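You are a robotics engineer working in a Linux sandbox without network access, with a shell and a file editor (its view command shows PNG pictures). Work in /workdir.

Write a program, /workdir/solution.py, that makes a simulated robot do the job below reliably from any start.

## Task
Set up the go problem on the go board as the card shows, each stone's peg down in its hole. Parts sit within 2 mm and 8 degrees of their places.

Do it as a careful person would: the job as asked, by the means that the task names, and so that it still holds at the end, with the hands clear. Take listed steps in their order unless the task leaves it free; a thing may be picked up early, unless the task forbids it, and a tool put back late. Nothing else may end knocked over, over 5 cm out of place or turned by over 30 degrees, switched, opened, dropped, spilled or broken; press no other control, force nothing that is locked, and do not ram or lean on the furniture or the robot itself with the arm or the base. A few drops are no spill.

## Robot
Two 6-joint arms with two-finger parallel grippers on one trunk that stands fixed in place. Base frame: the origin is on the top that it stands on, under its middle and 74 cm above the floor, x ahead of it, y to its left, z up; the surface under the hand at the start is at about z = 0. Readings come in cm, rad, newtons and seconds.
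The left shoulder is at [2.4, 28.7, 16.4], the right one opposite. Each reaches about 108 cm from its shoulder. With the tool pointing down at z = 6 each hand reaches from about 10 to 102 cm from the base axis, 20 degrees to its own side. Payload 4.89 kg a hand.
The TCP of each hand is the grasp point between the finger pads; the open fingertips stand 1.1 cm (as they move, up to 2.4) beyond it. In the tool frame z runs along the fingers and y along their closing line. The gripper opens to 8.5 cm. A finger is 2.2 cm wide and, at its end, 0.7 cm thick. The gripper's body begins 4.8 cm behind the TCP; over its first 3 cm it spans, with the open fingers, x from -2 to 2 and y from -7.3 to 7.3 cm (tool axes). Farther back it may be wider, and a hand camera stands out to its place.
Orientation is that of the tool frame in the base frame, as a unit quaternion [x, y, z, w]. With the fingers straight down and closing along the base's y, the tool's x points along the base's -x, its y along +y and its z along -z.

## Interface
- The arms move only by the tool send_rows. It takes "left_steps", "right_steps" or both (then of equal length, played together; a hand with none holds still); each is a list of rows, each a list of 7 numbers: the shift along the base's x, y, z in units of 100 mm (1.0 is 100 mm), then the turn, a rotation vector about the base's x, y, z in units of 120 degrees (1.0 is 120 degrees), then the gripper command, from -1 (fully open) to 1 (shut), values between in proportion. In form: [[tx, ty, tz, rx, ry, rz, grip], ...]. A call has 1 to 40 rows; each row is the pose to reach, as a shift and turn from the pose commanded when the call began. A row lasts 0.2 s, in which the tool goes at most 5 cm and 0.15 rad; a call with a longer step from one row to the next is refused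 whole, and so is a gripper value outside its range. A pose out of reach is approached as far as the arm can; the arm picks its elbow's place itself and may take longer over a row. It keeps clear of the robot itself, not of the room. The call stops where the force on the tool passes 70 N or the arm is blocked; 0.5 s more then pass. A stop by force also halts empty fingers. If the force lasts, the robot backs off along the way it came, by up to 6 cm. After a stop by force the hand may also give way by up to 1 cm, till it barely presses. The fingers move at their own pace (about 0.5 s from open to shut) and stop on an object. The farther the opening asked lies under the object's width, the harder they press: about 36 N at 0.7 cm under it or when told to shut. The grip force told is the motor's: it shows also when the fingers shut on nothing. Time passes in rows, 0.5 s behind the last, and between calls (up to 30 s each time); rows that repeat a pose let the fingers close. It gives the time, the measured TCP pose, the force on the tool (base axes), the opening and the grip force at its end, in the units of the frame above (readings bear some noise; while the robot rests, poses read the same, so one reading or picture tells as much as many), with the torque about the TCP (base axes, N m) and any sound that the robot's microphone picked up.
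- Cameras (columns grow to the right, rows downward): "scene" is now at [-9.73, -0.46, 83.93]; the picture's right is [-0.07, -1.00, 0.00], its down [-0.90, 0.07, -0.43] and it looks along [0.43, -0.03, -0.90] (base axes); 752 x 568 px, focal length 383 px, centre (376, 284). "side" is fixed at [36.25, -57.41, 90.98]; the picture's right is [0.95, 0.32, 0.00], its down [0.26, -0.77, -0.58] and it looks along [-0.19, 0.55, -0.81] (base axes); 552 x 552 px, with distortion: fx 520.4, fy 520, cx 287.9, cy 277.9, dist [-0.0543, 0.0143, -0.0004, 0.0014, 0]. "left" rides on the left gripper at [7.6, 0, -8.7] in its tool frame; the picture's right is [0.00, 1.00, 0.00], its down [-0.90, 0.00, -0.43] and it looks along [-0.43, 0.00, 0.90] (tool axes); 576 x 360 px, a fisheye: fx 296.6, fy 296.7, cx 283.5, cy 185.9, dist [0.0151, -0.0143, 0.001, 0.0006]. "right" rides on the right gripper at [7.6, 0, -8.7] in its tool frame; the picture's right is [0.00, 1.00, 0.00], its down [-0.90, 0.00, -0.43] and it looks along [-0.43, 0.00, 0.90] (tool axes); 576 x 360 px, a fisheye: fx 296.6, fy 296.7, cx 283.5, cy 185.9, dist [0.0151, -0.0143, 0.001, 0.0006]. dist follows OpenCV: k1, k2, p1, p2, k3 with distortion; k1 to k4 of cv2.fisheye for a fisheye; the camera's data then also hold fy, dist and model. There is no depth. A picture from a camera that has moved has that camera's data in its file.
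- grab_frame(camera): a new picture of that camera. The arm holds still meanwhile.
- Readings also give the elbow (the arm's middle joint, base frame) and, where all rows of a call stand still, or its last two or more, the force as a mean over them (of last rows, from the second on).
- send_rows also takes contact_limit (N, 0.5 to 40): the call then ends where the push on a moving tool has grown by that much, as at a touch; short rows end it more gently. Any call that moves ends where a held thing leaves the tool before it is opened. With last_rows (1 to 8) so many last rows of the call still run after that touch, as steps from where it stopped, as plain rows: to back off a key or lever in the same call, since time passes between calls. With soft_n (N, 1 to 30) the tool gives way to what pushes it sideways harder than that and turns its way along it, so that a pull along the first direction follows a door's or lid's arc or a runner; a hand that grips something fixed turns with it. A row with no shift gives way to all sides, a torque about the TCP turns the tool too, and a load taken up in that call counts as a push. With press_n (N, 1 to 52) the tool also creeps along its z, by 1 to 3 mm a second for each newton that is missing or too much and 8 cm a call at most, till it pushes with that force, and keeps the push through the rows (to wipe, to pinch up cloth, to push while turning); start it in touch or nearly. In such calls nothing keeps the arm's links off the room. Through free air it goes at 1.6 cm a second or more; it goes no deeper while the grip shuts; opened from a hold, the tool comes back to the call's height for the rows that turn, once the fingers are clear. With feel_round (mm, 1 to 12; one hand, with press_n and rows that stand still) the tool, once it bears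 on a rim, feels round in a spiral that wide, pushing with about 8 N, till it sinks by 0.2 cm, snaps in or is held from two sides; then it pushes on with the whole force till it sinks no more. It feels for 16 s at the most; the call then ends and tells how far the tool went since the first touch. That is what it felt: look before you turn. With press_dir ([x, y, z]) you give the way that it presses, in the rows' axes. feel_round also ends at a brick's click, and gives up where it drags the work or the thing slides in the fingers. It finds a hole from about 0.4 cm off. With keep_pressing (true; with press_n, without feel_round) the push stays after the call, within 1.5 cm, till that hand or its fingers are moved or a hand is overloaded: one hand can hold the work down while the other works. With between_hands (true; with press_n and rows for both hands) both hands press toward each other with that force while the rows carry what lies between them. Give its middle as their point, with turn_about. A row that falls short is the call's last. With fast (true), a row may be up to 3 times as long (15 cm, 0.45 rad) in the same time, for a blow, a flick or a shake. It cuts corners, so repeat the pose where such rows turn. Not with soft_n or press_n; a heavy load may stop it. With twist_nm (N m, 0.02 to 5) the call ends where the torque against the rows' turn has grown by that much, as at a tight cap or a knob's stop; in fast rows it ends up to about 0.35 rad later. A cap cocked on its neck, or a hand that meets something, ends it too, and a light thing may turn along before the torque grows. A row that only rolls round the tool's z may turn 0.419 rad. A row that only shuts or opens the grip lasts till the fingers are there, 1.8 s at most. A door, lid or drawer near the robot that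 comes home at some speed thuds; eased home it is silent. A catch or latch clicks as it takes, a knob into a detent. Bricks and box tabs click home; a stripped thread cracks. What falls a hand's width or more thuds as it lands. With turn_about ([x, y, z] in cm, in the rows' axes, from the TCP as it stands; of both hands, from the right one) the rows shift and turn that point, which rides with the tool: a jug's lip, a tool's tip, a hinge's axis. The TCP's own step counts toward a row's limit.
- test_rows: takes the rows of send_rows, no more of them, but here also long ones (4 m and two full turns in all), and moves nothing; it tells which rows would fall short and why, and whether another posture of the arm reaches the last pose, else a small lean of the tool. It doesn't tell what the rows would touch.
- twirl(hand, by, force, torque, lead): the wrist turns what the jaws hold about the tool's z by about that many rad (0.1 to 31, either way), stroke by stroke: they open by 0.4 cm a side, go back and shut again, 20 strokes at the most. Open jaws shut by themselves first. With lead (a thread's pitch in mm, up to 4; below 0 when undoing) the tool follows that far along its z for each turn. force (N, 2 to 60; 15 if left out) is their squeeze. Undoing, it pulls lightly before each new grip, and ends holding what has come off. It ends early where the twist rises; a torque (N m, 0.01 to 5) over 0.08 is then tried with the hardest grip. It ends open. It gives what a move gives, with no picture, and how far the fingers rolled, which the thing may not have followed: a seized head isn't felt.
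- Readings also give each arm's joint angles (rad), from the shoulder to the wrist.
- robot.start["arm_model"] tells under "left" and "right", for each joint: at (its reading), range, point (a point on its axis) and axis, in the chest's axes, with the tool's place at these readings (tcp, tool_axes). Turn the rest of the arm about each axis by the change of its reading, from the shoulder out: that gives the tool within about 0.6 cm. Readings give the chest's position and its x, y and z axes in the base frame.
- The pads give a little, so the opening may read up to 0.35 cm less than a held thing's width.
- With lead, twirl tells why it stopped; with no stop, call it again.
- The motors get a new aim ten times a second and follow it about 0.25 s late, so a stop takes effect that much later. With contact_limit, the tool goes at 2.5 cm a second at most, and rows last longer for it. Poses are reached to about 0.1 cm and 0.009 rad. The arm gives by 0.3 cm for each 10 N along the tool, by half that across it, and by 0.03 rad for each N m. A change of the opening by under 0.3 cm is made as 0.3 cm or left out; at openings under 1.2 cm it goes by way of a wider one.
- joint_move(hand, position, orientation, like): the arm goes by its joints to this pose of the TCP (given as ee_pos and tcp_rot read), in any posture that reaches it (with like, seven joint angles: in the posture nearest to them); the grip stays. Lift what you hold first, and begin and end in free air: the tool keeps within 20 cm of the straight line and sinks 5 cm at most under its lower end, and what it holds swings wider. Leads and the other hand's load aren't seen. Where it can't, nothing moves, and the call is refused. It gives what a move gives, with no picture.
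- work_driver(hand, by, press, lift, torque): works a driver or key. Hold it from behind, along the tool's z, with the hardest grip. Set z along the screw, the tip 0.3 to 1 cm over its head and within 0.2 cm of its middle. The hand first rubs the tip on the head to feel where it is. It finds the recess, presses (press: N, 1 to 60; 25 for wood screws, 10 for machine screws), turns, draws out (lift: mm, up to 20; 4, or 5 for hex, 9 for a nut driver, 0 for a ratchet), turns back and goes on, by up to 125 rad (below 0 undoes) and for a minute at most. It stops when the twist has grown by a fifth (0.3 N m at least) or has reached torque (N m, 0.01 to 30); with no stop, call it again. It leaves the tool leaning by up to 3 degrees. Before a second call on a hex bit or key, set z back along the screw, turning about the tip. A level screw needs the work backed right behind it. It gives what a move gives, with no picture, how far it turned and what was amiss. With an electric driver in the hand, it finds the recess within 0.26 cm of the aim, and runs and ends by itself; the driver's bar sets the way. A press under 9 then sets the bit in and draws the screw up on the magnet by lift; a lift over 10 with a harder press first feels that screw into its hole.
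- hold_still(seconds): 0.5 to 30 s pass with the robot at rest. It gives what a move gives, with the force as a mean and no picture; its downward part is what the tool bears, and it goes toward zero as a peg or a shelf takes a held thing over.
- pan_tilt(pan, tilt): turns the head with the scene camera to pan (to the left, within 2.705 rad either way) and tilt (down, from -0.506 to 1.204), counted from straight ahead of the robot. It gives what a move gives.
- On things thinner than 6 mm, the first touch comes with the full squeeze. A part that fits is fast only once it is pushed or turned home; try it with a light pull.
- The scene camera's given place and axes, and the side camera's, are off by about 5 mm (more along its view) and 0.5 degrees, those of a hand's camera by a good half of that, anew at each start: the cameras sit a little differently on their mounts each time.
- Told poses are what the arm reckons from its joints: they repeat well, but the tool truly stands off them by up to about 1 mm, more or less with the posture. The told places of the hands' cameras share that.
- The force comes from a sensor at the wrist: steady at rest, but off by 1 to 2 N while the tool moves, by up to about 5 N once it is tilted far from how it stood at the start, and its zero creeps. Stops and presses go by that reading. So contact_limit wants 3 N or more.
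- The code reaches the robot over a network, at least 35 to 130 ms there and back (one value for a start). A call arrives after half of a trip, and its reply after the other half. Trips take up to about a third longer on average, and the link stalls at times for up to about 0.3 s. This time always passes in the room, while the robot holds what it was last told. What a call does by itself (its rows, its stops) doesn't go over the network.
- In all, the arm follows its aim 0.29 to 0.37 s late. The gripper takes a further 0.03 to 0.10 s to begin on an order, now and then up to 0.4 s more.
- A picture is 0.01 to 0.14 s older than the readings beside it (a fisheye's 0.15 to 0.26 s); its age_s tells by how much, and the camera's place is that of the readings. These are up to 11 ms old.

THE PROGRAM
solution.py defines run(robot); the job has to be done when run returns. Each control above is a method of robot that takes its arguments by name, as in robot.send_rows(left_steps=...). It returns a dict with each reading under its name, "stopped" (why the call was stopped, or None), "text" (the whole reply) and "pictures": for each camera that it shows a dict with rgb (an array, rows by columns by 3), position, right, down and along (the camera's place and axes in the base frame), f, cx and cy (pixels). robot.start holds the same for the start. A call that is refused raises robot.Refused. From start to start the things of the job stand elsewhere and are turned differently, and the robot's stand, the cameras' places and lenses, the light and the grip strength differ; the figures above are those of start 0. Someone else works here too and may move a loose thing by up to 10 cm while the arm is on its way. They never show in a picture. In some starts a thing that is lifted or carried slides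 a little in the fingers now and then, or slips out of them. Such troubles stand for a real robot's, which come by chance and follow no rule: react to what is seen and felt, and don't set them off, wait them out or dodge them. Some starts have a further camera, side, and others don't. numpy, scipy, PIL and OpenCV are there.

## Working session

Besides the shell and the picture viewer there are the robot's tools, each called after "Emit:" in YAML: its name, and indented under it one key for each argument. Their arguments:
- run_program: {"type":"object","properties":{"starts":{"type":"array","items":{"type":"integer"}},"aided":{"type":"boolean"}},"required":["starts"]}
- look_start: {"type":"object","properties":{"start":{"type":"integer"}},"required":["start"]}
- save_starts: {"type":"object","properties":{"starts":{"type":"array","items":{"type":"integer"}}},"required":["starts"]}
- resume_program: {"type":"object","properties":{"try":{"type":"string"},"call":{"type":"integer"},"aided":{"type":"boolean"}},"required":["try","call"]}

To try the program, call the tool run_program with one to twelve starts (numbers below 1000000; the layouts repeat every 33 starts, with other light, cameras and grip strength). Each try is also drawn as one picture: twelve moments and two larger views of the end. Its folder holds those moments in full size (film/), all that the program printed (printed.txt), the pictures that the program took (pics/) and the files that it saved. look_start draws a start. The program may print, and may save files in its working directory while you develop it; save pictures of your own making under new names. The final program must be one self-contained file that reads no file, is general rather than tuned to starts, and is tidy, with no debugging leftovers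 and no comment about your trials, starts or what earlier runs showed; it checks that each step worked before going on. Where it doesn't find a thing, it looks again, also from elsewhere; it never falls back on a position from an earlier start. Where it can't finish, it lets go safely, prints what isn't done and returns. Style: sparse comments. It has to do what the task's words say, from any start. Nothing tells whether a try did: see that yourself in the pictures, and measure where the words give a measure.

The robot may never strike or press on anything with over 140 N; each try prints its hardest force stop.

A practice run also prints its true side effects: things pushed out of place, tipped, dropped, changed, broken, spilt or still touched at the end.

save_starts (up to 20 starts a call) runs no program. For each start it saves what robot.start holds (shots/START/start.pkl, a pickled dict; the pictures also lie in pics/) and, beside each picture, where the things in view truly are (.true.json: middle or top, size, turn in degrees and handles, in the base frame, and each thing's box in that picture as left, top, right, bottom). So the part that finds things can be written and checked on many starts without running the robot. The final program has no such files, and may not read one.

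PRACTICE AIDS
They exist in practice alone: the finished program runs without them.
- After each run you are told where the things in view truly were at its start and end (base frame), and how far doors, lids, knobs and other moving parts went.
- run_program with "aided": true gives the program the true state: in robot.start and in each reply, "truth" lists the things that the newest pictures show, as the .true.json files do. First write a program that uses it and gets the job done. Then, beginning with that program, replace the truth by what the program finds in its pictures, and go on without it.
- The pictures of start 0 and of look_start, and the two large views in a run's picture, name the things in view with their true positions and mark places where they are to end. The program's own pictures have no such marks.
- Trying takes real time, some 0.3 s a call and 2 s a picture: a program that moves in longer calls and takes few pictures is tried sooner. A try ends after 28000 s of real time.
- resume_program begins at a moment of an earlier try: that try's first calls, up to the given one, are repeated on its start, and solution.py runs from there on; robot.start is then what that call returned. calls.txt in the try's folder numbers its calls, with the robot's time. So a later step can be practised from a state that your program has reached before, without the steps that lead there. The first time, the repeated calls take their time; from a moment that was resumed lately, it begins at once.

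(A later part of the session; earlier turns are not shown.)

View /tmp/a.png

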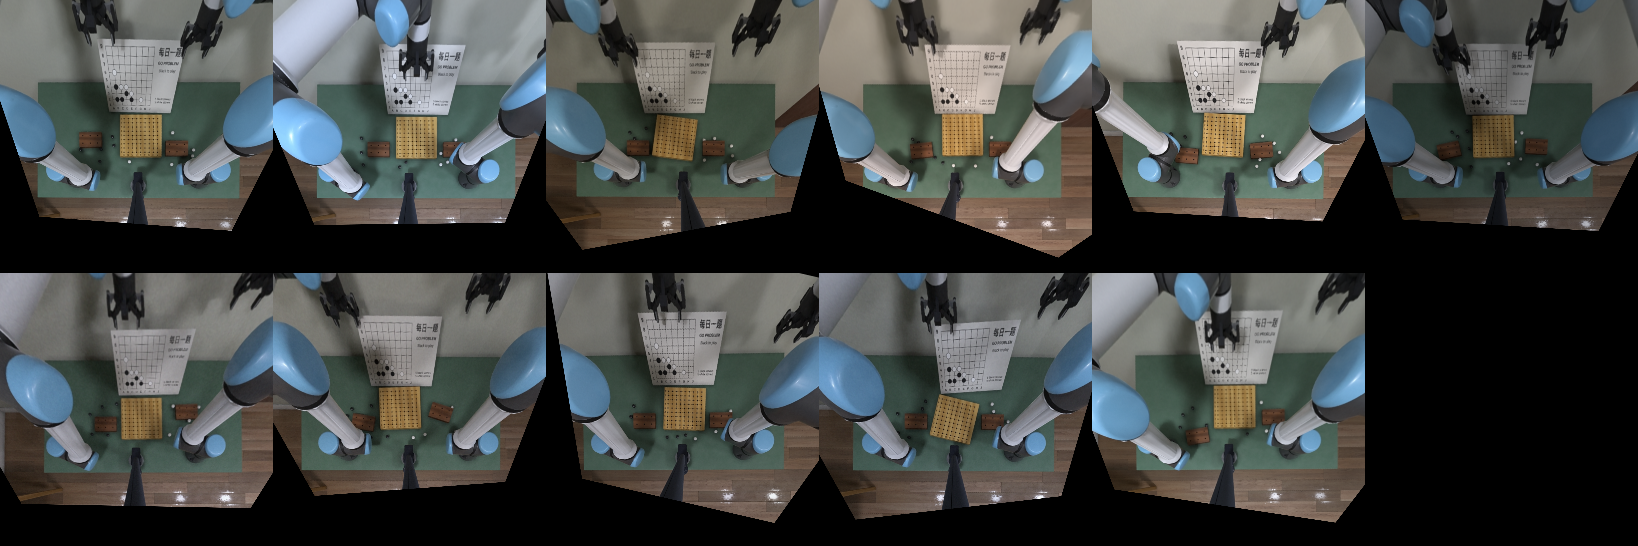

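```bash
cd /workdir; ls; ls dev runs; cat build.sh; wc -l dev/p*.py; cat dev/p1_geom.py
```

```text
build.sh
dev
m2.py
mont.py
pics
runs
shots
solution.py
start0
summ.py
summ2.py
dev:
base.py
cal.pkl
crops.py
dbg1.py
dbg2.py
dbg3.py
dbg4.py
dbg5.py
dbg6.py
dbg7.py
dbg8.py
debug.py
gather.py
lib.py
p1_geom.py
p2a_view.py
p2b_board.py
p2c_card.py
p2d_stones.py
p3_motion.py
p4_plan.py
p5_job.py
show.py
t_board.py
t_card.py
t_fit.py
t_plan.py
t_spot.py
x_eval.py
x_fit.py
x_fit2.py

runs:
003_start6
004_start0
005_start0
006_start0
007_start12
008_start15
009_start10
009_start14
009_start16
009_start19
009_start21
009_start48
009_start6
009_start9
010_start0
#!/bin/sh
cd /workdir
python3 - "$1" <<'P'
import glob,sys
parts=[open(f).read().strip('\n') for f in sorted(glob.glob('dev/p[1-5]*.py'))]
if sys.argv[1]=='debug': parts.append(open('dev/debug.py').read().strip('\n'))
open('solution.py','w').write('\n\n\n'.join(parts)+'\n')
P
python3 -c "import solution" && wc -l solution.py
  335 dev/p1_geom.py
   60 dev/p2a_view.py
  149 dev/p2b_board.py
   64 dev/p2c_card.py
  148 dev/p2d_stones.py
  193 dev/p3_motion.py
  194 dev/p4_plan.py
  432 dev/p5_job.py
 1575 total
"""Sets up the go problem shown on the card, peg by peg, on the go board.

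Lengths are in cm and angles in rad, in the robot's base frame.
"""
import contextlib
import functools
import itertools
from dataclasses import dataclass, replace
from typing import NamedTuple

import cv2
import numpy as np
from scipy import ndimage, optimize
from scipy.spatial.transform import Rotation

DEG = np.pi / 180
UP = np.array([0.0, 0.0, 1.0])

LINES, PITCH, HOLE_RADIUS = 9, 2.8, 0.48
BOARD_SIZE = (27.8, 27.8, 2.8)
RACK_SIZE = (15.0, 10.0, 2.4)
CARD_SIZE, CARD_LEAN = (19.3, 42.0, 26.5), 30 * DEG
DIAGRAM_CORNER, DIAGRAM_PITCH = (-17.55, 4.25), 3.02

# A stone is placed by the middle of its head's rim; heights count from there, away from the peg.
HEAD_RADIUS, PEG_RADIUS = 1.05, 0.3
HEAD_TOP, HEAD_BOTTOM, PEG_END = 0.8, -0.4, -1.3
HEAD_PROFILE = ((-0.4, 0.97), (-0.32, 1.05), (0.32, 1.05), (0.62, 0.85), (0.8, 0.55))
PEG_PROFILE = ((-1.3, 0.2), (-1.18, 0.3), (-0.4, 0.3))
UPRIGHT, LEANING, LYING, INVERTED = 0.0, 49 * DEG, 90 * DEG, 180 * DEG

WIDTH = 2 * HEAD_RADIUS
HOVER, MOST_SHORT, SQUEEZE = 5.5, 0.35, 1.3
SWINGS = (25 * DEG, 70 * DEG, -15 * DEG)
FINGER_HALF_WIDTH = 1.1
CAMERA_IN_TOOL = np.array([7.6, 0.0, -8.7])


class Failure(Exception):
    """A step did not work out; the caller looks again or tries another way."""


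def unit(v):
    return v / np.linalg.norm(v, axis=-1, keepdims=True)


def wrap(angle, period=2 * np.pi):
    return (angle + period / 2) % period - period / 2


def heading(yaw):
    return np.stack([np.cos(yaw), np.sin(yaw), np.zeros_like(yaw)], axis=-1)


def turn(yaw):
    c, s = np.cos(yaw), np.sin(yaw)
    return np.array([[c, -s, 0.0], [s, c, 0.0], [0.0, 0.0, 1.0]])


def leaning(yaw, tilt):
    """The upward unit vector that leans by tilt toward the heading yaw."""
    tilt = np.asarray(tilt)[..., None]
    return np.sin(tilt) * heading(yaw) + np.cos(tilt) * UP


def tool_axes(yaw, pitch):
    """Tool frame with a level closing line; a positive pitch puts the camera on the upper side."""
    y, z = heading(yaw + np.pi / 2), -leaning(yaw, pitch)
    return np.stack([np.cross(y, z), y, z], axis=-1)


class Pose(NamedTuple):
    at: np.ndarray
    yaw: float
    pitch: float = 0.0

    @property
    def axes(self):
        return tool_axes(self.yaw, self.pitch)

    @property
    def camera(self):
        return self.at + self.axes @ CAMERA_IN_TOOL

    def shifted(self, by):
        return self._replace(at=self.at + by)

    def as_row(self):
        return np.array([*self.at, self.yaw, self.pitch])


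def box_distance(*excess):
    return np.sqrt(sum(np.maximum(part, 0) ** 2 for part in excess)) + np.minimum(np.maximum.reduce(excess), 0)


@dataclass(eq=False)
class Block:
    """A box that stands on the table; at is the middle of its foot."""
    at: np.ndarray
    yaw: float
    size: tuple

    @property
    def top(self):
        return self.at[2] + self.size[2]

    def local(self, points):
        return (points - self.at) @ turn(self.yaw)

    def world(self, points):
        return np.asarray(points) @ turn(self.yaw).T + self.at

    def distance(self, points):
        half = np.array(self.size) / 2
        return box_distance(*np.moveaxis(np.abs(self.local(points) - half * UP) - half, -1, 0))

    def covers(self, points, margin=0.0):
        return (np.abs(self.local(points)[..., :2]) <= np.array(self.size[:2]) / 2 + margin).all(axis=-1)


class Board(Block):
    """Its x runs along the letters, its y along the numbers."""

    def hole(self, cell):
        flat = (np.asarray(cell, float) - (LINES - 1) / 2) * PITCH
        return self.world(np.concatenate([flat, np.full_like(flat[..., :1], self.size[2])], axis=-1))

    def turned_like(self, other):
        return replace(self, yaw=other.yaw + wrap(self.yaw - other.yaw, np.pi / 2)) if other else self

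    def cell_at(self, points):
        return self.local(points)[..., :2] / PITCH + (LINES - 1) / 2


class Card(Block):
    """A standing card; its printed face looks along its -x and leans back."""

    def face(self, right, up):
        """The point so far right of the middle of the face's lower edge, and so far up the face."""
        right, up = np.broadcast_arrays(right, up)
        return self.world(np.stack([up * np.sin(CARD_LEAN) - self.size[0] / 2, -right, up * np.cos(CARD_LEAN)], -1))

    def diagram(self, column, row):
        return self.face(DIAGRAM_CORNER[0] + DIAGRAM_PITCH * column, DIAGRAM_CORNER[1] + DIAGRAM_PITCH * row)

    @property
    def face_points(self):
        ticks = np.linspace(0, 1, 9)
        return self.face((ticks - 0.5) * self.size[1], ticks[:, None] * self.size[2] / np.cos(CARD_LEAN)).reshape(-1, 3)

    def distance(self, points):
        off_face = (points - self.face(0, 0)) @ leaning(self.yaw, CARD_LEAN - np.pi / 2)
        return np.maximum(off_face, super().distance(points))


def rest_height(tilt):
    return max(r * np.sin(tilt) - h * np.cos(tilt) for h, r in HEAD_PROFILE + PEG_PROFILE)


@dataclass(eq=False)
class Stone:
    colour: str
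    at: np.ndarray
    tilt: float = UPRIGHT
    yaw: float = 0.0
    floor: float = 0.0
    measured: bool = False
    cell: tuple = None
    sightings: int = 1
    clarity: float = 0.0
    failures: int = 0

    @property
    def rolls(self):
        return self.tilt in (LEANING, LYING)

    @property
    def axis(self):
        return leaning(self.yaw, self.tilt)

    def distance(self, points):
        offset = points - self.at
        if not self.measured:
            return np.linalg.norm(offset, axis=-1) - 1.3
        along = offset @ self.axis
        aside = np.linalg.norm(offset - along[..., None] * self.axis, axis=-1)
        return np.minimum(box_distance(aside - HEAD_RADIUS, np.maximum(along - HEAD_TOP, HEAD_BOTTOM - along)),
                          box_distance(aside - PEG_RADIUS, np.maximum(along, PEG_END - along)))


def fingertip(opening):
    """How far the fingertips stand beyond the TCP."""
    return float(np.interp(opening, [2.1, 3.0, 4.0, 6.0, 8.5], [2.44, 2.37, 2.27, 1.92, 1.1]))


@functools.cache
def finger_points(opening):
    """Points on the pads and their backs, in the tool frame."""
    pad = itertools.product(np.linspace(-1, 1, 5) * FINGER_HALF_WIDTH, (0.0, 0.7), (0, 0.6, 1.3, 2.1, 2.9, 3.8))
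    back = itertools.product((-0.8, 0.0, 0.8), (1.35,), (0.55, 1.3, 2.1, 2.9, 3.8))
    one = np.array([*pad, *back]) * [1, 1, -1] + [0, opening / 2, fingertip(opening)]
    return np.vstack([one, one * [1, -1, 1]])


def hand_spheres(opening):
    """Spheres (x, y, z, radius) round the linkage, body and camera, in the tool frame."""
    half, tip = opening / 2, fingertip(opening)
    knuckle = 4.4 + 0.17 * opening
    linkage = np.array([(0.3 * side, half + 1.5, tip - 4.9, 1.5) for side in (-1, 1)]
                       + [(0.8 * side, half / 2 + 0.9, tip / 2 - 6.0, 1.5) for side in (-1, 1)]
                       + [(0, (half + 1.9 + knuckle) / 2, tip / 2 - 6.0, 1.5), (0, knuckle, -6.7, 1.7), (0, 2.0, -7.5, 2.8)])
    body = [(0, 0, z, 4.1) for z in (-12.0, -15.0, -18.0, -21.0, -24.0, -26.5)]
    extras = [(2.0, 0, -10.6, 2.2), (8.2, 0, -9.8, 2.2), (5.2, 0, -11.2, 1.4), (-4.7, 0, -9.6, 2.2), (-4.7, 0, -11.2, 2.2)]
    return np.vstack([linkage, linkage * [1, -1, 1, 1], body, extras])


def in_world(rows, points):
    """Tool-frame points at each of the poses (x, y, z, yaw, pitch)."""
    return rows[:, None, :3] + points @ tool_axes(rows[:, 3], rows[:, 4]).transpose(0, 2, 1)


def sphere_gap(a, b):
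    p, q = a[..., :, None, :], b[..., None, :, :]
    apart = np.sqrt(sum((p[..., k] - q[..., k]) ** 2 for k in range(3)))
    return (apart - p[..., 3] - q[..., 3]).min(axis=(-1, -2))


class Posture(NamedTuple):
    reachable: np.ndarray
    wrist_turn: np.ndarray
    root: np.ndarray
    limb: np.ndarray
    hand: np.ndarray

    @property
    def spheres(self):
        return np.concatenate([self.root, self.limb, self.hand], axis=1)


class ArmModel:
    """Elbow-up inverse kinematics, with the links as spheres."""

    def __init__(self, model, chest):
        points, axes = np.array(model['point']) + chest, np.array(model['axis'])
        self.base, self.side = points[0], np.sign(points[0][1])
        across = axes[1]
        self.upper, self.fore = (np.linalg.norm(np.cross(points[k] - points[k - 1], across)) for k in (3, 4))
        self.upper_offset, self.offset = (abs((points[k] - self.base) @ across) for k in (1, 5))
        self.wrist = abs((points[6] - points[5]) @ axes[5])
        self.tool = abs((model['tcp'] + chest - points[5]) @ axes[6])
        self.turn_limit = model['range'][6][1] - 0.06

    def posture(self, rows, opening):
        axes = tool_axes(rows[:, 3], rows[:, 4])
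        z = axes[:, :, 2]
        centre = rows[:, :3] - self.tool * z
        out = centre - self.base
        radius = np.hypot(out[:, 0], out[:, 1])
        swing = np.arctan2(out[:, 1], out[:, 0]) + self.side * np.arcsin(np.minimum(self.offset / radius, 1))
        ahead, normal = heading(swing), heading(swing + np.pi / 2)
        inner = -self.side * normal
        link = np.cross(z, normal)
        bend = np.linalg.norm(link, axis=1)
        link /= np.maximum(bend, 1e-6)[:, None]
        corner = centre - self.wrist * link
        end = corner - self.offset * inner
        run, rise = ((end - self.base) * ahead).sum(axis=1), end[:, 2] - self.base[2]
        span = np.hypot(run, rise)
        cosine = (self.upper ** 2 + span ** 2 - self.fore ** 2) / (2 * self.upper * span)
        lean = np.arctan2(run, rise) - np.arccos(np.clip(cosine, -1, 1))
        elbow = self.base + self.upper * leaning(swing, lean)
        back = -axes[:, :, 0]
        wrist_turn = np.arctan2((np.cross(back, link) * z).sum(axis=1), (back * link).sum(axis=1))
        reachable = ((radius > self.offset + 3) & (span > 16) & (span < self.upper + self.fore - 1.2) & (bend > 0.35)
                     & (lean > -1.55) & (np.abs(wrist_turn) < self.turn_limit))

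        def chain(a, b, count, r):
            points = np.linspace(*np.broadcast_arrays(a, b, centre)[:2], count, axis=1)
            return np.concatenate([points, np.full((len(rows), count, 1), r)], axis=2)

        shoulder, joint = self.base + self.upper_offset * inner, elbow + self.upper_offset * inner
        root = [chain(self.base * [1, 1, 0], self.base * [1, 1, 0.1], 2, 7.6), chain(self.base - 9 * UP, self.base + UP, 3, 6.4),
                chain(self.base + 6 * inner, shoulder + 1.5 * inner, 3, 6.4), chain(shoulder, joint, 9, 4.9)]
        limb = [chain(elbow, joint + inner, 4, 6.3), chain(elbow, end, 9, 4.3), chain(end - inner, corner, 4, 4.3),
                chain(corner - 2 * link, centre, 4, 4.3)]
        spheres = hand_spheres(opening)
        hand = np.concatenate([in_world(rows, spheres[:, :3]), np.tile(spheres[:, 3:], (len(rows), 1, 1))], axis=2)
        return Posture(reachable, wrist_turn, np.concatenate(root, axis=1), np.concatenate(limb, axis=1), hand)


MAST = np.array([(-1, 0, 1, 5.8), (4.5, 0, 8, 3.2), (0, 0, 8, 3.6)] + [(-0.12 * z, 0, z, 2.6) for z in range(12, 84, 4)])


class Table:
    """What is known to stand on the table."""

    def __init__(self):
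        self.board = self.card = None
        self.racks, self.stones = [], []

    @property
    def blocks(self):
        return [block for block in [self.board, *self.racks] if block]

    def distance(self, points, without=(), limit=10.0):
        """Distance, up to the limit, to the nearest thing on the table."""
        middle = points.reshape(-1, 3).mean(axis=0)
        reach = np.linalg.norm(points - middle, axis=-1).max() + limit
        nearest = np.full(points.shape[:-1], limit)
        for thing in [*self.blocks, self.card, *self.stones]:
            if thing and thing not in without and thing.distance(middle) < reach:
                nearest = np.minimum(nearest, thing.distance(points))
        return nearest

    def block_at(self, point):
        return next((block for block in self.blocks if block.covers(point)), None)

    def floor_at(self, point):
        block = self.block_at(point)
        return block.top if block else 0.0

    def seat(self, cell):
        return self.board.hole(cell) - HEAD_BOTTOM * UP

    def set_board(self, board):
        self.board = board
        for stone in self.stones:
            if stone.cell:
                stone.at = self.seat(stone.cell)

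    def in_shelter(self, point, eyes):
        """Whether a block stands between a low point and each of the eyes."""
        rays = eyes - point
        sight = point + rays[..., None, :] / rays[..., None, 2:] * np.arange(0.3, 3.0, 0.3)[:, None]
        return np.any([block.distance(sight) < 0 for block in self.blocks], axis=(0, -1))
```

```bash
cd /workdir; cat dev/p2a_view.py dev/p2b_board.py
```

```text
class View:
    """A picture with its camera; mount corrects the told place and axes, in the camera's own frame."""

    def __init__(self, picture, mount=np.zeros(6)):
        self.picture = picture
        self.rgb = cv2.GaussianBlur(picture['rgb'].astype(np.float32), (0, 0), 0.6)
        self.visible = np.ones(self.rgb.shape[:2], np.uint8)
        self.clear_of_hand = self.visible
        self.focal = np.array([picture['f'], picture.get('fy', picture['f'])])
        self.centre = np.array([picture['cx'], picture['cy']]) - 0.5
        self.fisheye = picture.get('model') == 'fisheye'
        self.remount(mount)

    def remount(self, mount):
        told = np.array([self.picture[key] for key in ('right', 'down', 'along')]).T
        self.at = self.picture['position'] + told @ mount[:3]
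        self.axes = told @ Rotation.from_rotvec(mount[3:]).as_matrix()

    def project(self, points):
        local = (points - self.at) @ self.axes
        if not self.fisheye:
            return local[..., :2] / np.maximum(local[..., 2:], 1e-3) * self.focal + self.centre
        off = np.maximum(np.hypot(local[..., 0], local[..., 1]), 1e-9)
        angle = np.minimum(np.arctan2(off, local[..., 2]), 1.6)
        bent = angle * np.polyval([*self.picture['dist'][::-1], 1], angle ** 2)
        return local[..., :2] * (bent / off)[..., None] * self.focal + self.centre

    def lookup(self, image, points):
        return cv2.remap(image, self.project(points).astype(np.float32), None, cv2.INTER_LINEAR)

    def sample(self, points):
        """The colours at a 2D array of points, and where they can be seen."""
        pixels = self.project(points).astype(np.float32)
        return (cv2.remap(self.rgb, pixels, None, cv2.INTER_LINEAR),
                cv2.remap(self.visible, pixels, None, cv2.INTER_NEAREST) > 0)

    def hide(self, spheres):
        """Masks what lies behind the spheres."""
        ring = heading(np.linspace(0, 2 * np.pi, 14, endpoint=False))[:, :2]
        for *centre, radius in spheres:
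            ray = centre - self.at
            if np.linalg.norm(ray) > radius + 1 and unit(ray) @ self.axes[:, 2] > 0.1:
                outline = self.project(centre + 1.04 * radius * ring @ across(unit(ray)))
                if np.abs(outline).max() < 5000:
                    cv2.fillConvexPoly(self.visible, np.round(outline).astype(np.int32), 0)

    def hide_hull(self, points, margin=0.22):
        """Masks what lies behind a convex body."""
        grown = (points[:, None] + margin * np.vstack([np.eye(3), -np.eye(3)])).reshape(-1, 3)
        grown = grown[unit(grown - self.at) @ self.axes[:, 2] > 0.2]
        if len(grown):
            cv2.fillConvexPoly(self.visible, cv2.convexHull(np.round(self.project(grown)).astype(np.int32)), 0)


def across(direction):
    """Two unit vectors square to the direction and to each other."""
    first = unit(np.cross(direction, UP if abs(direction[2]) < 0.999 else heading(0.0)))
    return np.array([first, np.cross(direction, first)])


def tones(rgb):
    """Log brightness, and the logs of red and of blue over green."""
    red, green, blue = np.moveaxis(np.log(rgb + 4), -1, 0)
    return (red + green + blue) / 3, red - green, blue - green


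def is_mat(rgb):
    _, red, blue = tones(rgb)
    return (red < -0.06) & (red + blue < -0.17) & (blue > 1.5 * red - 0.2) & (blue < 0.1)


def is_board(rgb):
    _, red, blue = tones(rgb)
    return (blue < -0.27) & (red > 0.0) & (red < -0.8 * blue)


def is_rack(rgb):
    _, red, blue = tones(rgb)
    return (red > 0.13) & (red > -0.9 * blue)


def level_grid(centre, half, step, yaw=0.0):
    """A level square of points; the first index runs along x."""
    ticks = np.arange(-round(half / step), round(half / step) + 1) * step
    x, y = np.meshgrid(ticks, ticks, indexing='ij')
    return np.stack([x, y, 0 * x], axis=-1) @ turn(yaw).T + centre


def ring_kernel(inner, outer, step):
    radius = np.linalg.norm(level_grid(np.zeros(3), outer + step, step), axis=-1)
    kernel = np.clip((outer - radius) / step + 0.5, 0, 1) * (np.clip((radius - inner) / step + 0.5, 0, 1) if inner else 1)
    return (kernel / kernel.sum()).astype(np.float32)


def ring_mean(values, inner, outer, step):
    return cv2.filter2D(values.astype(np.float32), -1, ring_kernel(inner, outer, step), borderType=cv2.BORDER_CONSTANT)


def peaks(score, least, apart):
    top = (score == ndimage.maximum_filter(score, int(apart) | 1)) & (score > least)
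    return sorted(zip(*np.nonzero(top)), key=lambda index: -score[index])


def rectangles(mask, grid, step):
    """Middle, yaw of the long side, sides and filled share of each large patch in a level grid."""
    mask = cv2.morphologyEx(mask.astype(np.uint8), cv2.MORPH_OPEN, np.ones((3, 3), np.uint8))
    mask = cv2.morphologyEx(mask, cv2.MORPH_CLOSE, np.ones((int(1.2 / step) | 1,) * 2, np.uint8))
    for contour in cv2.findContours(mask, cv2.RETR_EXTERNAL, cv2.CHAIN_APPROX_NONE)[0]:
        outline = grid[contour[:, 0, 1], contour[:, 0, 0], :2].astype(np.float32)
        area = cv2.contourArea(outline)
        if area > 40:
            middle, (a, b), angle = cv2.minAreaRect(outline)
            yield np.array([*middle, 0.0]), (angle + 90 * (b > a)) * DEG, (max(a, b), min(a, b)), area / (a * b)


def board_outline(view, near=(35.0, 0.0)):
    grid = level_grid(np.array([*near[:2], BOARD_SIZE[2]]), 60, 0.25)
    rgb, seen = view.sample(grid)
    for at, yaw, sides, filled in rectangles(is_board(rgb) & seen, grid, 0.25):
        if np.abs(np.array(sides) - BOARD_SIZE[0]).max() < 3.5 and filled > 0.7:
            return Board(at, wrap(yaw, np.pi / 2), BOARD_SIZE)
    return None


def find_holes(view, board):
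    """Middles of the round dark spots on the board's top."""
    step = 0.08
    grid = level_grid(board.at + BOARD_SIZE[2] * UP, 17, step, board.yaw)
    rgb, seen = view.sample(grid)
    grey = rgb.mean(axis=-1)
    wood = np.maximum(ring_mean(grey, 0.7, 1.0, step), 1)
    depth = 1 - ring_mean(grey, 0, HOLE_RADIUS - 0.1, step) / wood
    sharp = np.linalg.norm(grid - view.at, axis=-1) < 2.1 * (view.at[2] - board.top)
    usable = (ring_mean(is_board(rgb), 0.7, 1.0, step) > 0.85) & (ring_mean(seen, 0, 1.0, step) > 0.99) & sharp
    disc = ring_kernel(0, HOLE_RADIUS + 0.17, step)
    half, holes = len(disc) // 2, []
    for i, j in peaks(depth, 0.48, 1.5 / step):
        if usable[i, j] and half <= min(i, j) and max(i, j) < len(grid) - half:
            window = np.s_[i - half:i + half + 1, j - half:j + half + 1]
            weight = disc * np.clip((1 - grey[window] / wood[i, j]) / depth[i, j] - 0.35, 0, 0.35)
            holes.append(np.tensordot(weight, grid[window]) / weight.sum())
    return np.reshape(holes, (-1, 3))


def match_holes(view, board):
    """Cells and pixels of the holes in view, if they form the board's lattice near where it is expected."""
    holes = find_holes(view, board)
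    if len(holes) < 8:
        return None
    best = None
    for yaw in board.yaw + np.arange(-6, 6.1, 0.5) * DEG:
        cells = Board(board.at, yaw, BOARD_SIZE).cell_at(holes)
        phase = np.exp(2j * np.pi * cells).mean(axis=0)
        if best is None or np.abs(phase).sum() > best[0]:
            best = np.abs(phase).sum(), cells - np.angle(phase) / (2 * np.pi)
    cells = np.round(best[1])
    on_lattice = np.linalg.norm(best[1] - cells, axis=1) < 0.15
    inside = on_lattice & ((cells >= 0) & (cells < LINES)).all(axis=1)
    if inside.sum() < max(8, 0.8 * len(holes)) or (on_lattice & ~inside).sum() > 1:
        return None
    return cells[inside], view.project(holes[inside])


def fit_board(matches, board, mount=None):
    """Fits the board to (view, cells, pixels); given a mount, the camera's mount is fitted with it."""
    def errors(x):
        trial = Board(x[:3], x[3], BOARD_SIZE)
        parts = [x[2:3] / 0.1]
        if mount is not None:
            parts.append(x[4:] / np.repeat([0.3, 0.4 * DEG], 3))
        for view, cells, pixels in matches:
            if mount is not None:
                view.remount(x[4:])
            parts.append((view.project(trial.hole(cells)) - pixels).ravel())
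        return np.concatenate(parts)

    start = [*board.at, board.yaw, *([] if mount is None else mount)]
    fit = optimize.least_squares(errors, start, loss='soft_l1', f_scale=0.7, x_scale='jac')
    misfit = np.median(np.abs(errors(fit.x)))
    return Board(fit.x[:3], fit.x[3], BOARD_SIZE), fit.x[4:], misfit


def board_fills(view, board):
    """Whether the board's colour shows where its margins should be."""
    ticks = np.linspace(-1, 1, 19)
    edge = np.array([np.stack([ticks, np.ones(19), np.zeros(19)], -1) @ turn(k * np.pi / 2) for k in range(4)])
    rgb, seen = view.sample(board.world(edge * (BOARD_SIZE[0] / 2 - 0.5) + BOARD_SIZE[2] * UP))
    return all(side.sum() < 6 or wood[side].mean() > 0.5 for wood, side in zip(is_board(rgb), seen))


def label_turns(view, board):
    """Quarter turns that bring the board's x along its letters: only the two edges at A1 bear print."""
    ink = []
    for quarter in range(4):
        side = Board(board.at, board.yaw + quarter * np.pi / 2, BOARD_SIZE)
        marks = []
        for line in range(LINES):
            rgb, seen = view.sample(level_grid(side.hole((line, -0.55)), 0.7, 0.07, side.yaw))
            grey = rgb.mean(axis=-1)
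            if seen.all():
                marks.append(1 - np.percentile(grey, 8) / np.percentile(grey, 80))
        ink.append(np.median(marks) if len(marks) > 3 else np.nan)
    for quarter in range(4):
        printed, bare = np.split(np.array(ink)[(quarter + np.array([0, 3, 1, 2])) % 4], 2)
        if printed.min() > max(0.15, 1.8 * bare.max()):
            return quarter
    return None
```

```bash
cd /workdir; cat dev/p3_motion.py dev/p4_plan.py
```

```text
class Hand:
    """One arm: where it is, and straight moves."""

    def __init__(self, rig, name):
        self.rig, self.name = rig, name
        self.model = ArmModel(rig.reading['arm_model'][name], np.array(rig.reading['chest position']))
        self.mount = np.zeros(6)
        self.calibrated = False
        self.aim = self.frame
        self.asked_opening = self.opening
        self.grip = None

    def read(self, what):
        return np.array(self.rig.reading[f'{self.name}_{what}'], float)

    @property
    def opening(self):
        return float(self.read('opening'))

    @property
    def frame(self):
        return self.read('ee_pos'), Rotation.from_quat(self.read('tcp_rot'))

    @property
    def pose(self):
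        at, rotation = self.frame
        axes = rotation.as_matrix()
        yaw = np.arctan2(-axes[0, 1], axes[1, 1])
        return Pose(at, yaw, np.arctan2(-axes[:, 2] @ heading(yaw), -axes[2, 2]))

    @property
    def other(self):
        return next(hand for hand in self.rig.hands if hand is not self)

    def spheres(self, pose=None):
        return self.model.posture((pose or self.pose).as_row()[None], self.opening).spheres[0]

    def steps(self, rows):
        at, rotation = self.aim
        turns = (Rotation.from_matrix(tool_axes(rows[:, 3], rows[:, 4])) * rotation.inv()).as_rotvec()
        for k in range(1, len(turns)):
            if np.linalg.norm(turns[k] - turns[k - 1]) > np.pi:
                turns[k] -= 2 * np.pi * unit(turns[k])
        grip = np.full((len(rows), 1), np.clip(1 - self.asked_opening / 4.25, -1, 1))
        return {f'{self.name}_steps': np.hstack([(rows[:, :3] - at) / 10, turns / (120 * DEG), grip]).tolist()}

    def follow(self, rows, settle=2, **options):
        """Plays the poses; tells why the arm stopped early, if it did."""
        rows = np.vstack([rows] + [rows[-1:]] * settle)
        while len(rows):
            turned = (Rotation.from_matrix(tool_axes(rows[:, 3], rows[:, 4])) * self.aim[1].inv()).magnitude()
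            count = min([40, len(rows), *np.flatnonzero(turned > 2.9)[:1]])
            part, rows = rows[:count], rows[count:]
            self.rig.reading = self.rig.robot.send_rows(**self.steps(part), **options)
            self.aim = part[-1, :3], Rotation.from_matrix(tool_axes(*part[-1, 3:]))
            at, rotation = self.frame
            stopped = self.rig.reading['stopped']
            if np.linalg.norm(at - self.aim[0]) > 0.6 or (rotation * self.aim[1].inv()).magnitude() > 0.04:
                stopped = stopped or 'the arm fell short'
            if stopped:
                self.aim = at, rotation
                return stopped
        return None

    def line(self, goal, step=4.0, **options):
        start = self.pose
        goal = goal._replace(yaw=start.yaw + wrap(goal.yaw - start.yaw))
        return self.follow(sample_path([start, goal], step), **options)

    def rise(self, height):
        self.line(self.pose.shifted(height * UP), step=1.5, settle=1)

    def set_opening(self, opening):
        if opening != self.asked_opening:
            self.asked_opening = opening
            self.rig.reading = self.rig.robot.send_rows(**{f'{self.name}_steps': [[0, 0, 0, 0, 0, 0, 1 - opening / 4.25]]})

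    @property
    def holds_stone(self):
        return abs(self.opening - WIDTH) < 0.35


def sample_path(poses, step=4.0, turn_step=0.13):
    """Rows along straight lines through the poses, the first left out."""
    rows = []
    for a, b in zip(poses, poses[1:]):
        count = max(1, np.linalg.norm(b.at - a.at) / step, np.hypot(b.yaw - a.yaw, b.pitch - a.pitch) / turn_step)
        rows.extend(np.linspace(a.as_row(), b.as_row(), int(np.ceil(count)) + 1)[1:])
    return np.array(rows)


class Rig:
    """Both arms, moved clear of each other and of what is on the table."""

    def __init__(self, robot, table):
        self.robot, self.table, self.reading = robot, table, robot.start
        self.hands = [Hand(self, name) for name in ('left', 'right')]

    def body_gap(self, hand, rows, opening, idle=None):
        """Room left round the arm and the hand's body at each pose; negative where it cannot go."""
        posture = hand.model.posture(rows, opening)
        moving = np.concatenate([posture.limb, posture.hand], axis=1)
        centres, radii = moving[..., :3], moving[..., 3]
        gaps = [(np.minimum(self.table.distance(centres), centres[..., 2]) - radii).min(axis=1) - 0.3,
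                sphere_gap(posture.hand, posture.root) - 0.5, sphere_gap(moving, MAST) - 0.3,
                sphere_gap(posture.spheres, hand.other.spheres(idle)) - 1.5]
        if self.table.card:
            gaps.append((self.table.card.distance(centres) - radii).min(axis=1) - 2.0)
        return np.where(posture.reachable, np.min(gaps, axis=0), -1.0)

    def finger_gap(self, rows, opening):
        points = in_world(rows, finger_points(opening))
        return np.minimum(self.table.distance(points), points[..., 2]).min(axis=1)

    def routes(self, hand, start, goal):
        """Ways from one pose to another, the plainest first."""
        base = hand.model.base

        def eased(pose, lift):
            out = (pose.at - base) * [1, 1, 0]
            radius = np.linalg.norm(out)
            at = pose.at + out * (np.clip(radius, 32, 62) / radius - 1)
            return pose._replace(at=at + lift * UP)

        here, there = hand.model.posture(np.array([start.as_row(), goal.as_row()]), hand.opening).wrist_turn
        expected = start.yaw + there - here
        goal = goal._replace(yaw=expected + wrap(goal.yaw - expected))
        level = max(start.at[2], goal.at[2])
        over_start, over_goal = (pose.shifted((level - pose.at[2]) * UP) for pose in (start, goal))
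        hub = Pose(np.array([32.0, 0.3 * base[1], max(level, 22.0)]), (start.yaw + goal.yaw) / 2)
        yield [start, goal]
        yield [start, over_start, over_goal, goal]
        for lift in (0, 6, 15, 28):
            up, down = over_start.shifted(lift * UP), over_goal.shifted(lift * UP)
            out, back = eased(over_start, lift), eased(over_goal, lift)
            for via in ([up, down], [back], [out], [out, back], [up, back, down], [up, out, back, down],
                        [out, out._replace(pitch=0.0), back._replace(pitch=0.0), back],
                        [up, hub, down], [out, hub, back], [up, out, hub, back, down]):
                yield [start, *via, goal]

    def route(self, hand, goal, hang=0.0):
        """Rows that lead to the goal with the fingers, and what hangs from them, well clear."""
        start = hand.pose
        ends = np.array([start.as_row(), goal.as_row()])
        body_room = min(0.0, self.body_gap(hand, ends[:1], hand.opening)[0] - 0.05)
        finger_room = min(1.0 + hang, self.finger_gap(ends, hand.opening).min() - 0.05)
        asked = 0
        for poses in self.routes(hand, start, goal):
            poses = [a for a, b in zip(poses, poses[1:]) if np.abs(a.as_row() - b.as_row()).max() > 0.02] + poses[-1:]
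            poses = poses if len(poses) > 1 else [start, poses[0]]
            rows = sample_path(poses, 1.5, 0.1)
            wrist = hand.model.posture(rows, hand.opening).wrist_turn
            if (np.abs(np.diff(wrist)).max(initial=0) < 1 and self.body_gap(hand, rows, hand.opening).min() >= body_room
                    and self.finger_gap(rows, hand.opening).min() >= finger_room):
                if self.in_reach(hand, sample_path(poses, 12.0, 0.6)):
                    return sample_path(poses)
                asked += 1
                if asked == 5:
                    break
        return None

    def in_reach(self, hand, rows):
        try:
            return 'short' not in self.robot.test_rows(**hand.steps(rows))['text']
        except self.robot.Refused:
            return False

    def try_move(self, hand, goal, hang=0.0):
        """Moves the hand there if there is a way."""
        rows = self.route(hand, goal, hang)
        stopped = rows is not None and hand.follow(rows)
        if stopped:
            raise Failure(stopped)
        return rows is not None

    def move(self, hand, goal, hang=0.0):
        if not self.try_move(hand, goal, hang):
            raise Failure(f'there is no way for the {hand.name} hand')

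    @staticmethod
    def parking(hand, swing=SWINGS[0]):
        """A high, folded pose with the arm swung outward by so much."""
        model = hand.model
        yaw = model.side * swing
        at = model.base + 36 * heading(yaw) + model.offset * heading(yaw - model.side * np.pi / 2)
        return Pose(np.array([at[0], at[1], 44.0]), yaw)

    def park(self, hand, goal=None):
        goal = goal or self.parking(hand)
        if np.linalg.norm(hand.pose.at - goal.at) > 1 and not self.try_move(hand, goal):
            self.move(hand.other, self.parking(hand.other))
            self.move(hand, goal)

class Grip(NamedTuple):
    """Where a held stone is in the tool frame, and how far it leans beyond the hand's pitch."""
    offset: np.ndarray
    lean: float

    @property
    def hold(self):
        """The share of the head's rim that lies between the pads."""
        rim = self.offset - np.linspace(-0.32, 0.32, 9)[:, None] * [np.sin(self.lean), 0, np.cos(self.lean)]
        return np.mean((np.abs(rim[:, 0]) < FINGER_HALF_WIDTH - 0.12) & (rim[:, 2] < fingertip(WIDTH) - 0.04))

    def short(self, pitch, height):
        """How far above its resting height the stone is when the fingertips near the ground."""
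        droop = -((finger_points(WIDTH) - self.offset) @ tool_axes(0.0, pitch)[2]).min()
        return max(0.0, droop + 0.1 - height)

    def pose(self, at, yaw, pitch):
        return Pose(at - tool_axes(yaw, pitch) @ self.offset, yaw, pitch)

    def rows(self, at, yaws, pitch):
        pitches = np.full_like(yaws, pitch)
        return np.column_stack([at - tool_axes(yaws, pitches) @ self.offset, yaws, pitches])


class Contact(NamedTuple):
    """A way to take or to leave a stone; on leaving it, the hand stops by short before the stone rests."""
    cost: float
    stone: Stone
    yaw: float
    pitch: float
    opening: float
    short: float = 0.0


class Plan(NamedTuple):
    cost: float
    hand: Hand
    idle: Pose
    grip: Grip
    take: Contact
    leave: Contact


def cornered(cell, taken):
    """Whether stones stand next to the cell both in its row and in its column."""
    return all(any((cell[0] + k * dx, cell[1] + k * dy) in taken for k in (-1, 1)) for dx, dy in ((1, 0), (0, 1)))


def best_cells(open_cells, taken):
    """The cells to fill next so that the fewest are cornered when their turn comes."""
    def stuck(first):
        rest = set(open_cells) - {first}
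        while free := {cell for cell in rest if not cornered(cell, rest | taken | {first})}:
            rest -= free
        return len(rest) + cornered(first, taken)

    counts = {cell: stuck(cell) for cell in open_cells}
    return [cell for cell, count in counts.items() if count == min(counts.values())]


class Planner:
    """Chooses the grip and the poses for one hand to move a stone into a hole, or a step nearer to standing upright."""
    YAWS = np.arange(0, 360, 7.5) * DEG
    PITCH_RANGE = (-46 * DEG, 63 * DEG)

    def __init__(self, rig, hand, idle):
        self.rig, self.table, self.hand, self.idle = rig, rig.table, hand, idle
        self.wrist_turn = hand.model.posture(hand.pose.as_row()[None], WIDTH).wrist_turn[0]
        self.known = {}

    def arm_room(self, rows):
        hovering = rows + [0, 0, HOVER, 0, 0]
        return self.rig.body_gap(self.hand, np.vstack([rows, hovering]), WIDTH + 1, self.idle).reshape(2, -1).min(axis=0)

    def arm_costs(self, at, yaws, pitch):
        """How awkward each yaw is for the arm; infinite where it cannot go."""
        key = (at.tobytes(), yaws.tobytes(), round(pitch, 3))
            rows = Grip(np.array([0, 0, fingertip(WIDTH)]), 0.0).rows(at, yaws, pitch)
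            room, turned = self.arm_room(rows), self.hand.model.posture(rows, WIDTH).wrist_turn - self.wrist_turn
            self.known[key] = np.where(room > 0, 0.06 * np.abs(turned) + 0.4 * np.maximum(1.5 - room, 0), np.inf)

    def contact(self, grip, stone, yaws, pitch, costs, limit, short=0.0):
        """The best of the yaws for coming straight down on the stone's place, if it costs less than the limit."""
        costs = costs + self.arm_costs(stone.at, yaws, pitch)
        if costs.min() >= limit:
            return None
        rows, costs = grip.rows(stone.at + short * UP, yaws[costs < limit], pitch), costs[costs < limit]
        ignored = (stone, self.table.block_at(stone.at) if stone.floor else None)
        best = None
        for opening, penalty in ((WIDTH + 1.1, 0.0), (WIDTH + 0.6, 0.5)):
            points = in_world(rows, np.vstack([finger_points(opening), finger_points(WIDTH)]))
            room = self.table.distance(np.hstack([points, points + 0.7 * UP, points + 1.5 * UP]), ignored, 1.5).min(axis=1)
            total = np.where(room > 0.12, costs + penalty + 4 * np.maximum(0.6 - room, 0) + 0.2 * (1.5 - room), np.inf)
            k = total.argmin()
            if total[k] < limit and self.arm_room(rows[k:k + 1])[0] > 0:
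                limit, best = total[k], Contact(total[k], stone, rows[k, 3], pitch, opening, short)
            if limit < costs.min() + 0.5:
                break
        return best

    def into_hole(self, grip, stone, cost, limit, cell):
        pitch = -grip.lean
        short = grip.short(pitch, -HEAD_BOTTOM)
        seated = Stone(stone.colour, self.table.seat(cell), floor=self.table.board.top, measured=True, cell=cell)
        if short > MOST_SHORT or self.table.distance(seated.at, (stone, self.table.board)) < HEAD_RADIUS + 0.2:
            return None
        yaws = self.YAWS + self.table.board.yaw
        return self.contact(grip, seated, yaws, pitch, cost + 0.6 * abs(pitch) + 2 * short, limit, short)

    def onto_mat(self, grip, stone, cost, limit, spot, lean):
        pitch, tilt = wrap(lean - grip.lean), abs(lean)
        short = grip.short(pitch, rest_height(tilt))
        if short > MOST_SHORT or not self.PITCH_RANGE[0] < pitch < self.PITCH_RANGE[1]:
            return None
        left = Stone(stone.colour, spot + rest_height(tilt) * UP, tilt)
        regrasp = np.minimum(self.arm_costs(left.at, self.YAWS + np.pi * (lean < 0), 42 * DEG), 2.0)
        return self.contact(grip, left, self.YAWS, pitch, cost + regrasp + 0.6 * abs(pitch) + 2 * short, limit, short)

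    def free_spots(self, stone):
        """Two open places on the mat, within easy reach."""
        grid = level_grid(np.array([32, 28 * self.hand.model.side, 0]), 24, 2).reshape(-1, 3)
        grid = grid[(grid[:, 0] > 15) & (grid[:, 0] < 51)]
        reach = np.linalg.norm((grid - self.hand.model.base)[:, :2], axis=1)
        score = (self.table.distance(grid, (stone,), 9) + 0.3 * np.minimum(self.table.card.distance(grid), 22)
                 - 0.6 * np.maximum(36 - reach, 0) - 0.04 * np.linalg.norm(grid - stone.at, axis=1))
        first = grid[score.argmax()]
        return [first, grid[np.where(np.linalg.norm(grid - first, axis=1) > 10, score, -np.inf).argmax()]]

    def destinations(self, stone, cells, spares):
        """(cost, planning method, its arguments) for each place to leave the stone, the most useful first."""
        found = [(0.0, self.into_hole, (cell,)) for cell in cells] + [(1.6, self.into_hole, (cell,)) for cell in spares]
        for spot in self.free_spots(stone):
            for cost, tilt in ((3.0, LEANING), (4.5, LYING), (6.0, INVERTED)):
                no_gain = tilt >= stone.tilt
                if not no_gain or np.linalg.norm(spot - stone.at) > 5:
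                    found += [(cost + 2.5 * no_gain, self.onto_mat, (spot, sign * tilt)) for sign in (1, -1)]
        return sorted(found, key=lambda destination: destination[0])

    @staticmethod
    def leave(grip, stone, destinations, limit=np.inf):
        best = None
        for cost, method, arguments in destinations:
            contact = cost < limit and method(grip, stone, cost, limit, *arguments)
            if contact:
                limit, best = contact.cost, contact
        return best

    def grips(self, stone):
        """(cost, grip, pitch, yaws, the yaws' own costs) for each way to close on the stone's rim."""
        if stone.rolls:
            slants = np.array([0, -10, 10, -20, 20, -32, 32]) * DEG
            sides = [(sign * stone.tilt, stone.yaw + flip + slants, 6 * slants ** 2) for sign, flip in ((1, 0), (-1, np.pi))]
        else:
            sides = [(stone.tilt, self.YAWS + self.table.board.yaw, 0.0)]
        for (lean, yaws, penalties), pitch, x, depth in itertools.product(
                sides, np.arange(-42, 57, 7) * DEG, (0, -0.3, 0.3, -0.55, 0.55, -0.75, 0.75), (0.25, 0.08, 0.45)):
            grip = Grip(np.array([x, 0, fingertip(WIDTH) - depth]), wrap(lean - pitch))
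            if grip.hold > 0.5 and not grip.short(pitch, stone.at[2] - stone.floor):
                yield 0.6 * abs(pitch) + 0.9 * abs(x) + 2 * (1 - grip.hold), grip, pitch, yaws, penalties

    def plan(self, stone, cells, spares, extra, limit):
        destinations = self.destinations(stone, cells, spares)
        least = {UPRIGHT: 0.0, LEANING: 0.0, LYING: 3.0, INVERTED: 4.5}[stone.tilt] + 0.2
        best = None
        for cost, grip, pitch, yaws, penalties in sorted(self.grips(stone), key=lambda option: option[0]):
            if extra + cost + least >= limit:
                break
            take = self.contact(grip, stone, yaws, pitch, extra + cost + penalties, limit - least)
            leave = take and self.leave(grip, stone, destinations, limit - take.cost - 0.1)
            if leave:
                limit = take.cost + leave.cost
                best = Plan(limit, self.hand, self.idle, grip, take, leave)
        return best


def plan_move(rig, stone, cells, spares, hands):
    """The best plan with either hand, the other arm swung out of the way as needed."""
    best = None
    for (rank, hand), swing in itertools.product(enumerate(hands), SWINGS):
        extra = 0.9 * rank + 0.4 * (swing != SWINGS[0])
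        planner = Planner(rig, hand, rig.parking(hand.other, swing))
        best = planner.plan(stone, cells, spares, extra, best.cost if best else 30.0) or best
    return best


def spare_cells(table, stone, problem):
    """Holes with room all round, those between the arms first."""
    cells = [cell for cell in itertools.product(range(LINES), repeat=2) if cell != stone.cell
             and all(np.abs(np.subtract(cell, other)).max() > 1 for other in problem)
             and table.distance(table.seat(cell), (stone, table.board)) > 4]
    return sorted(cells, key=lambda cell: np.linalg.norm(table.seat(cell)[:2] - (32, 0)))[:2]
```

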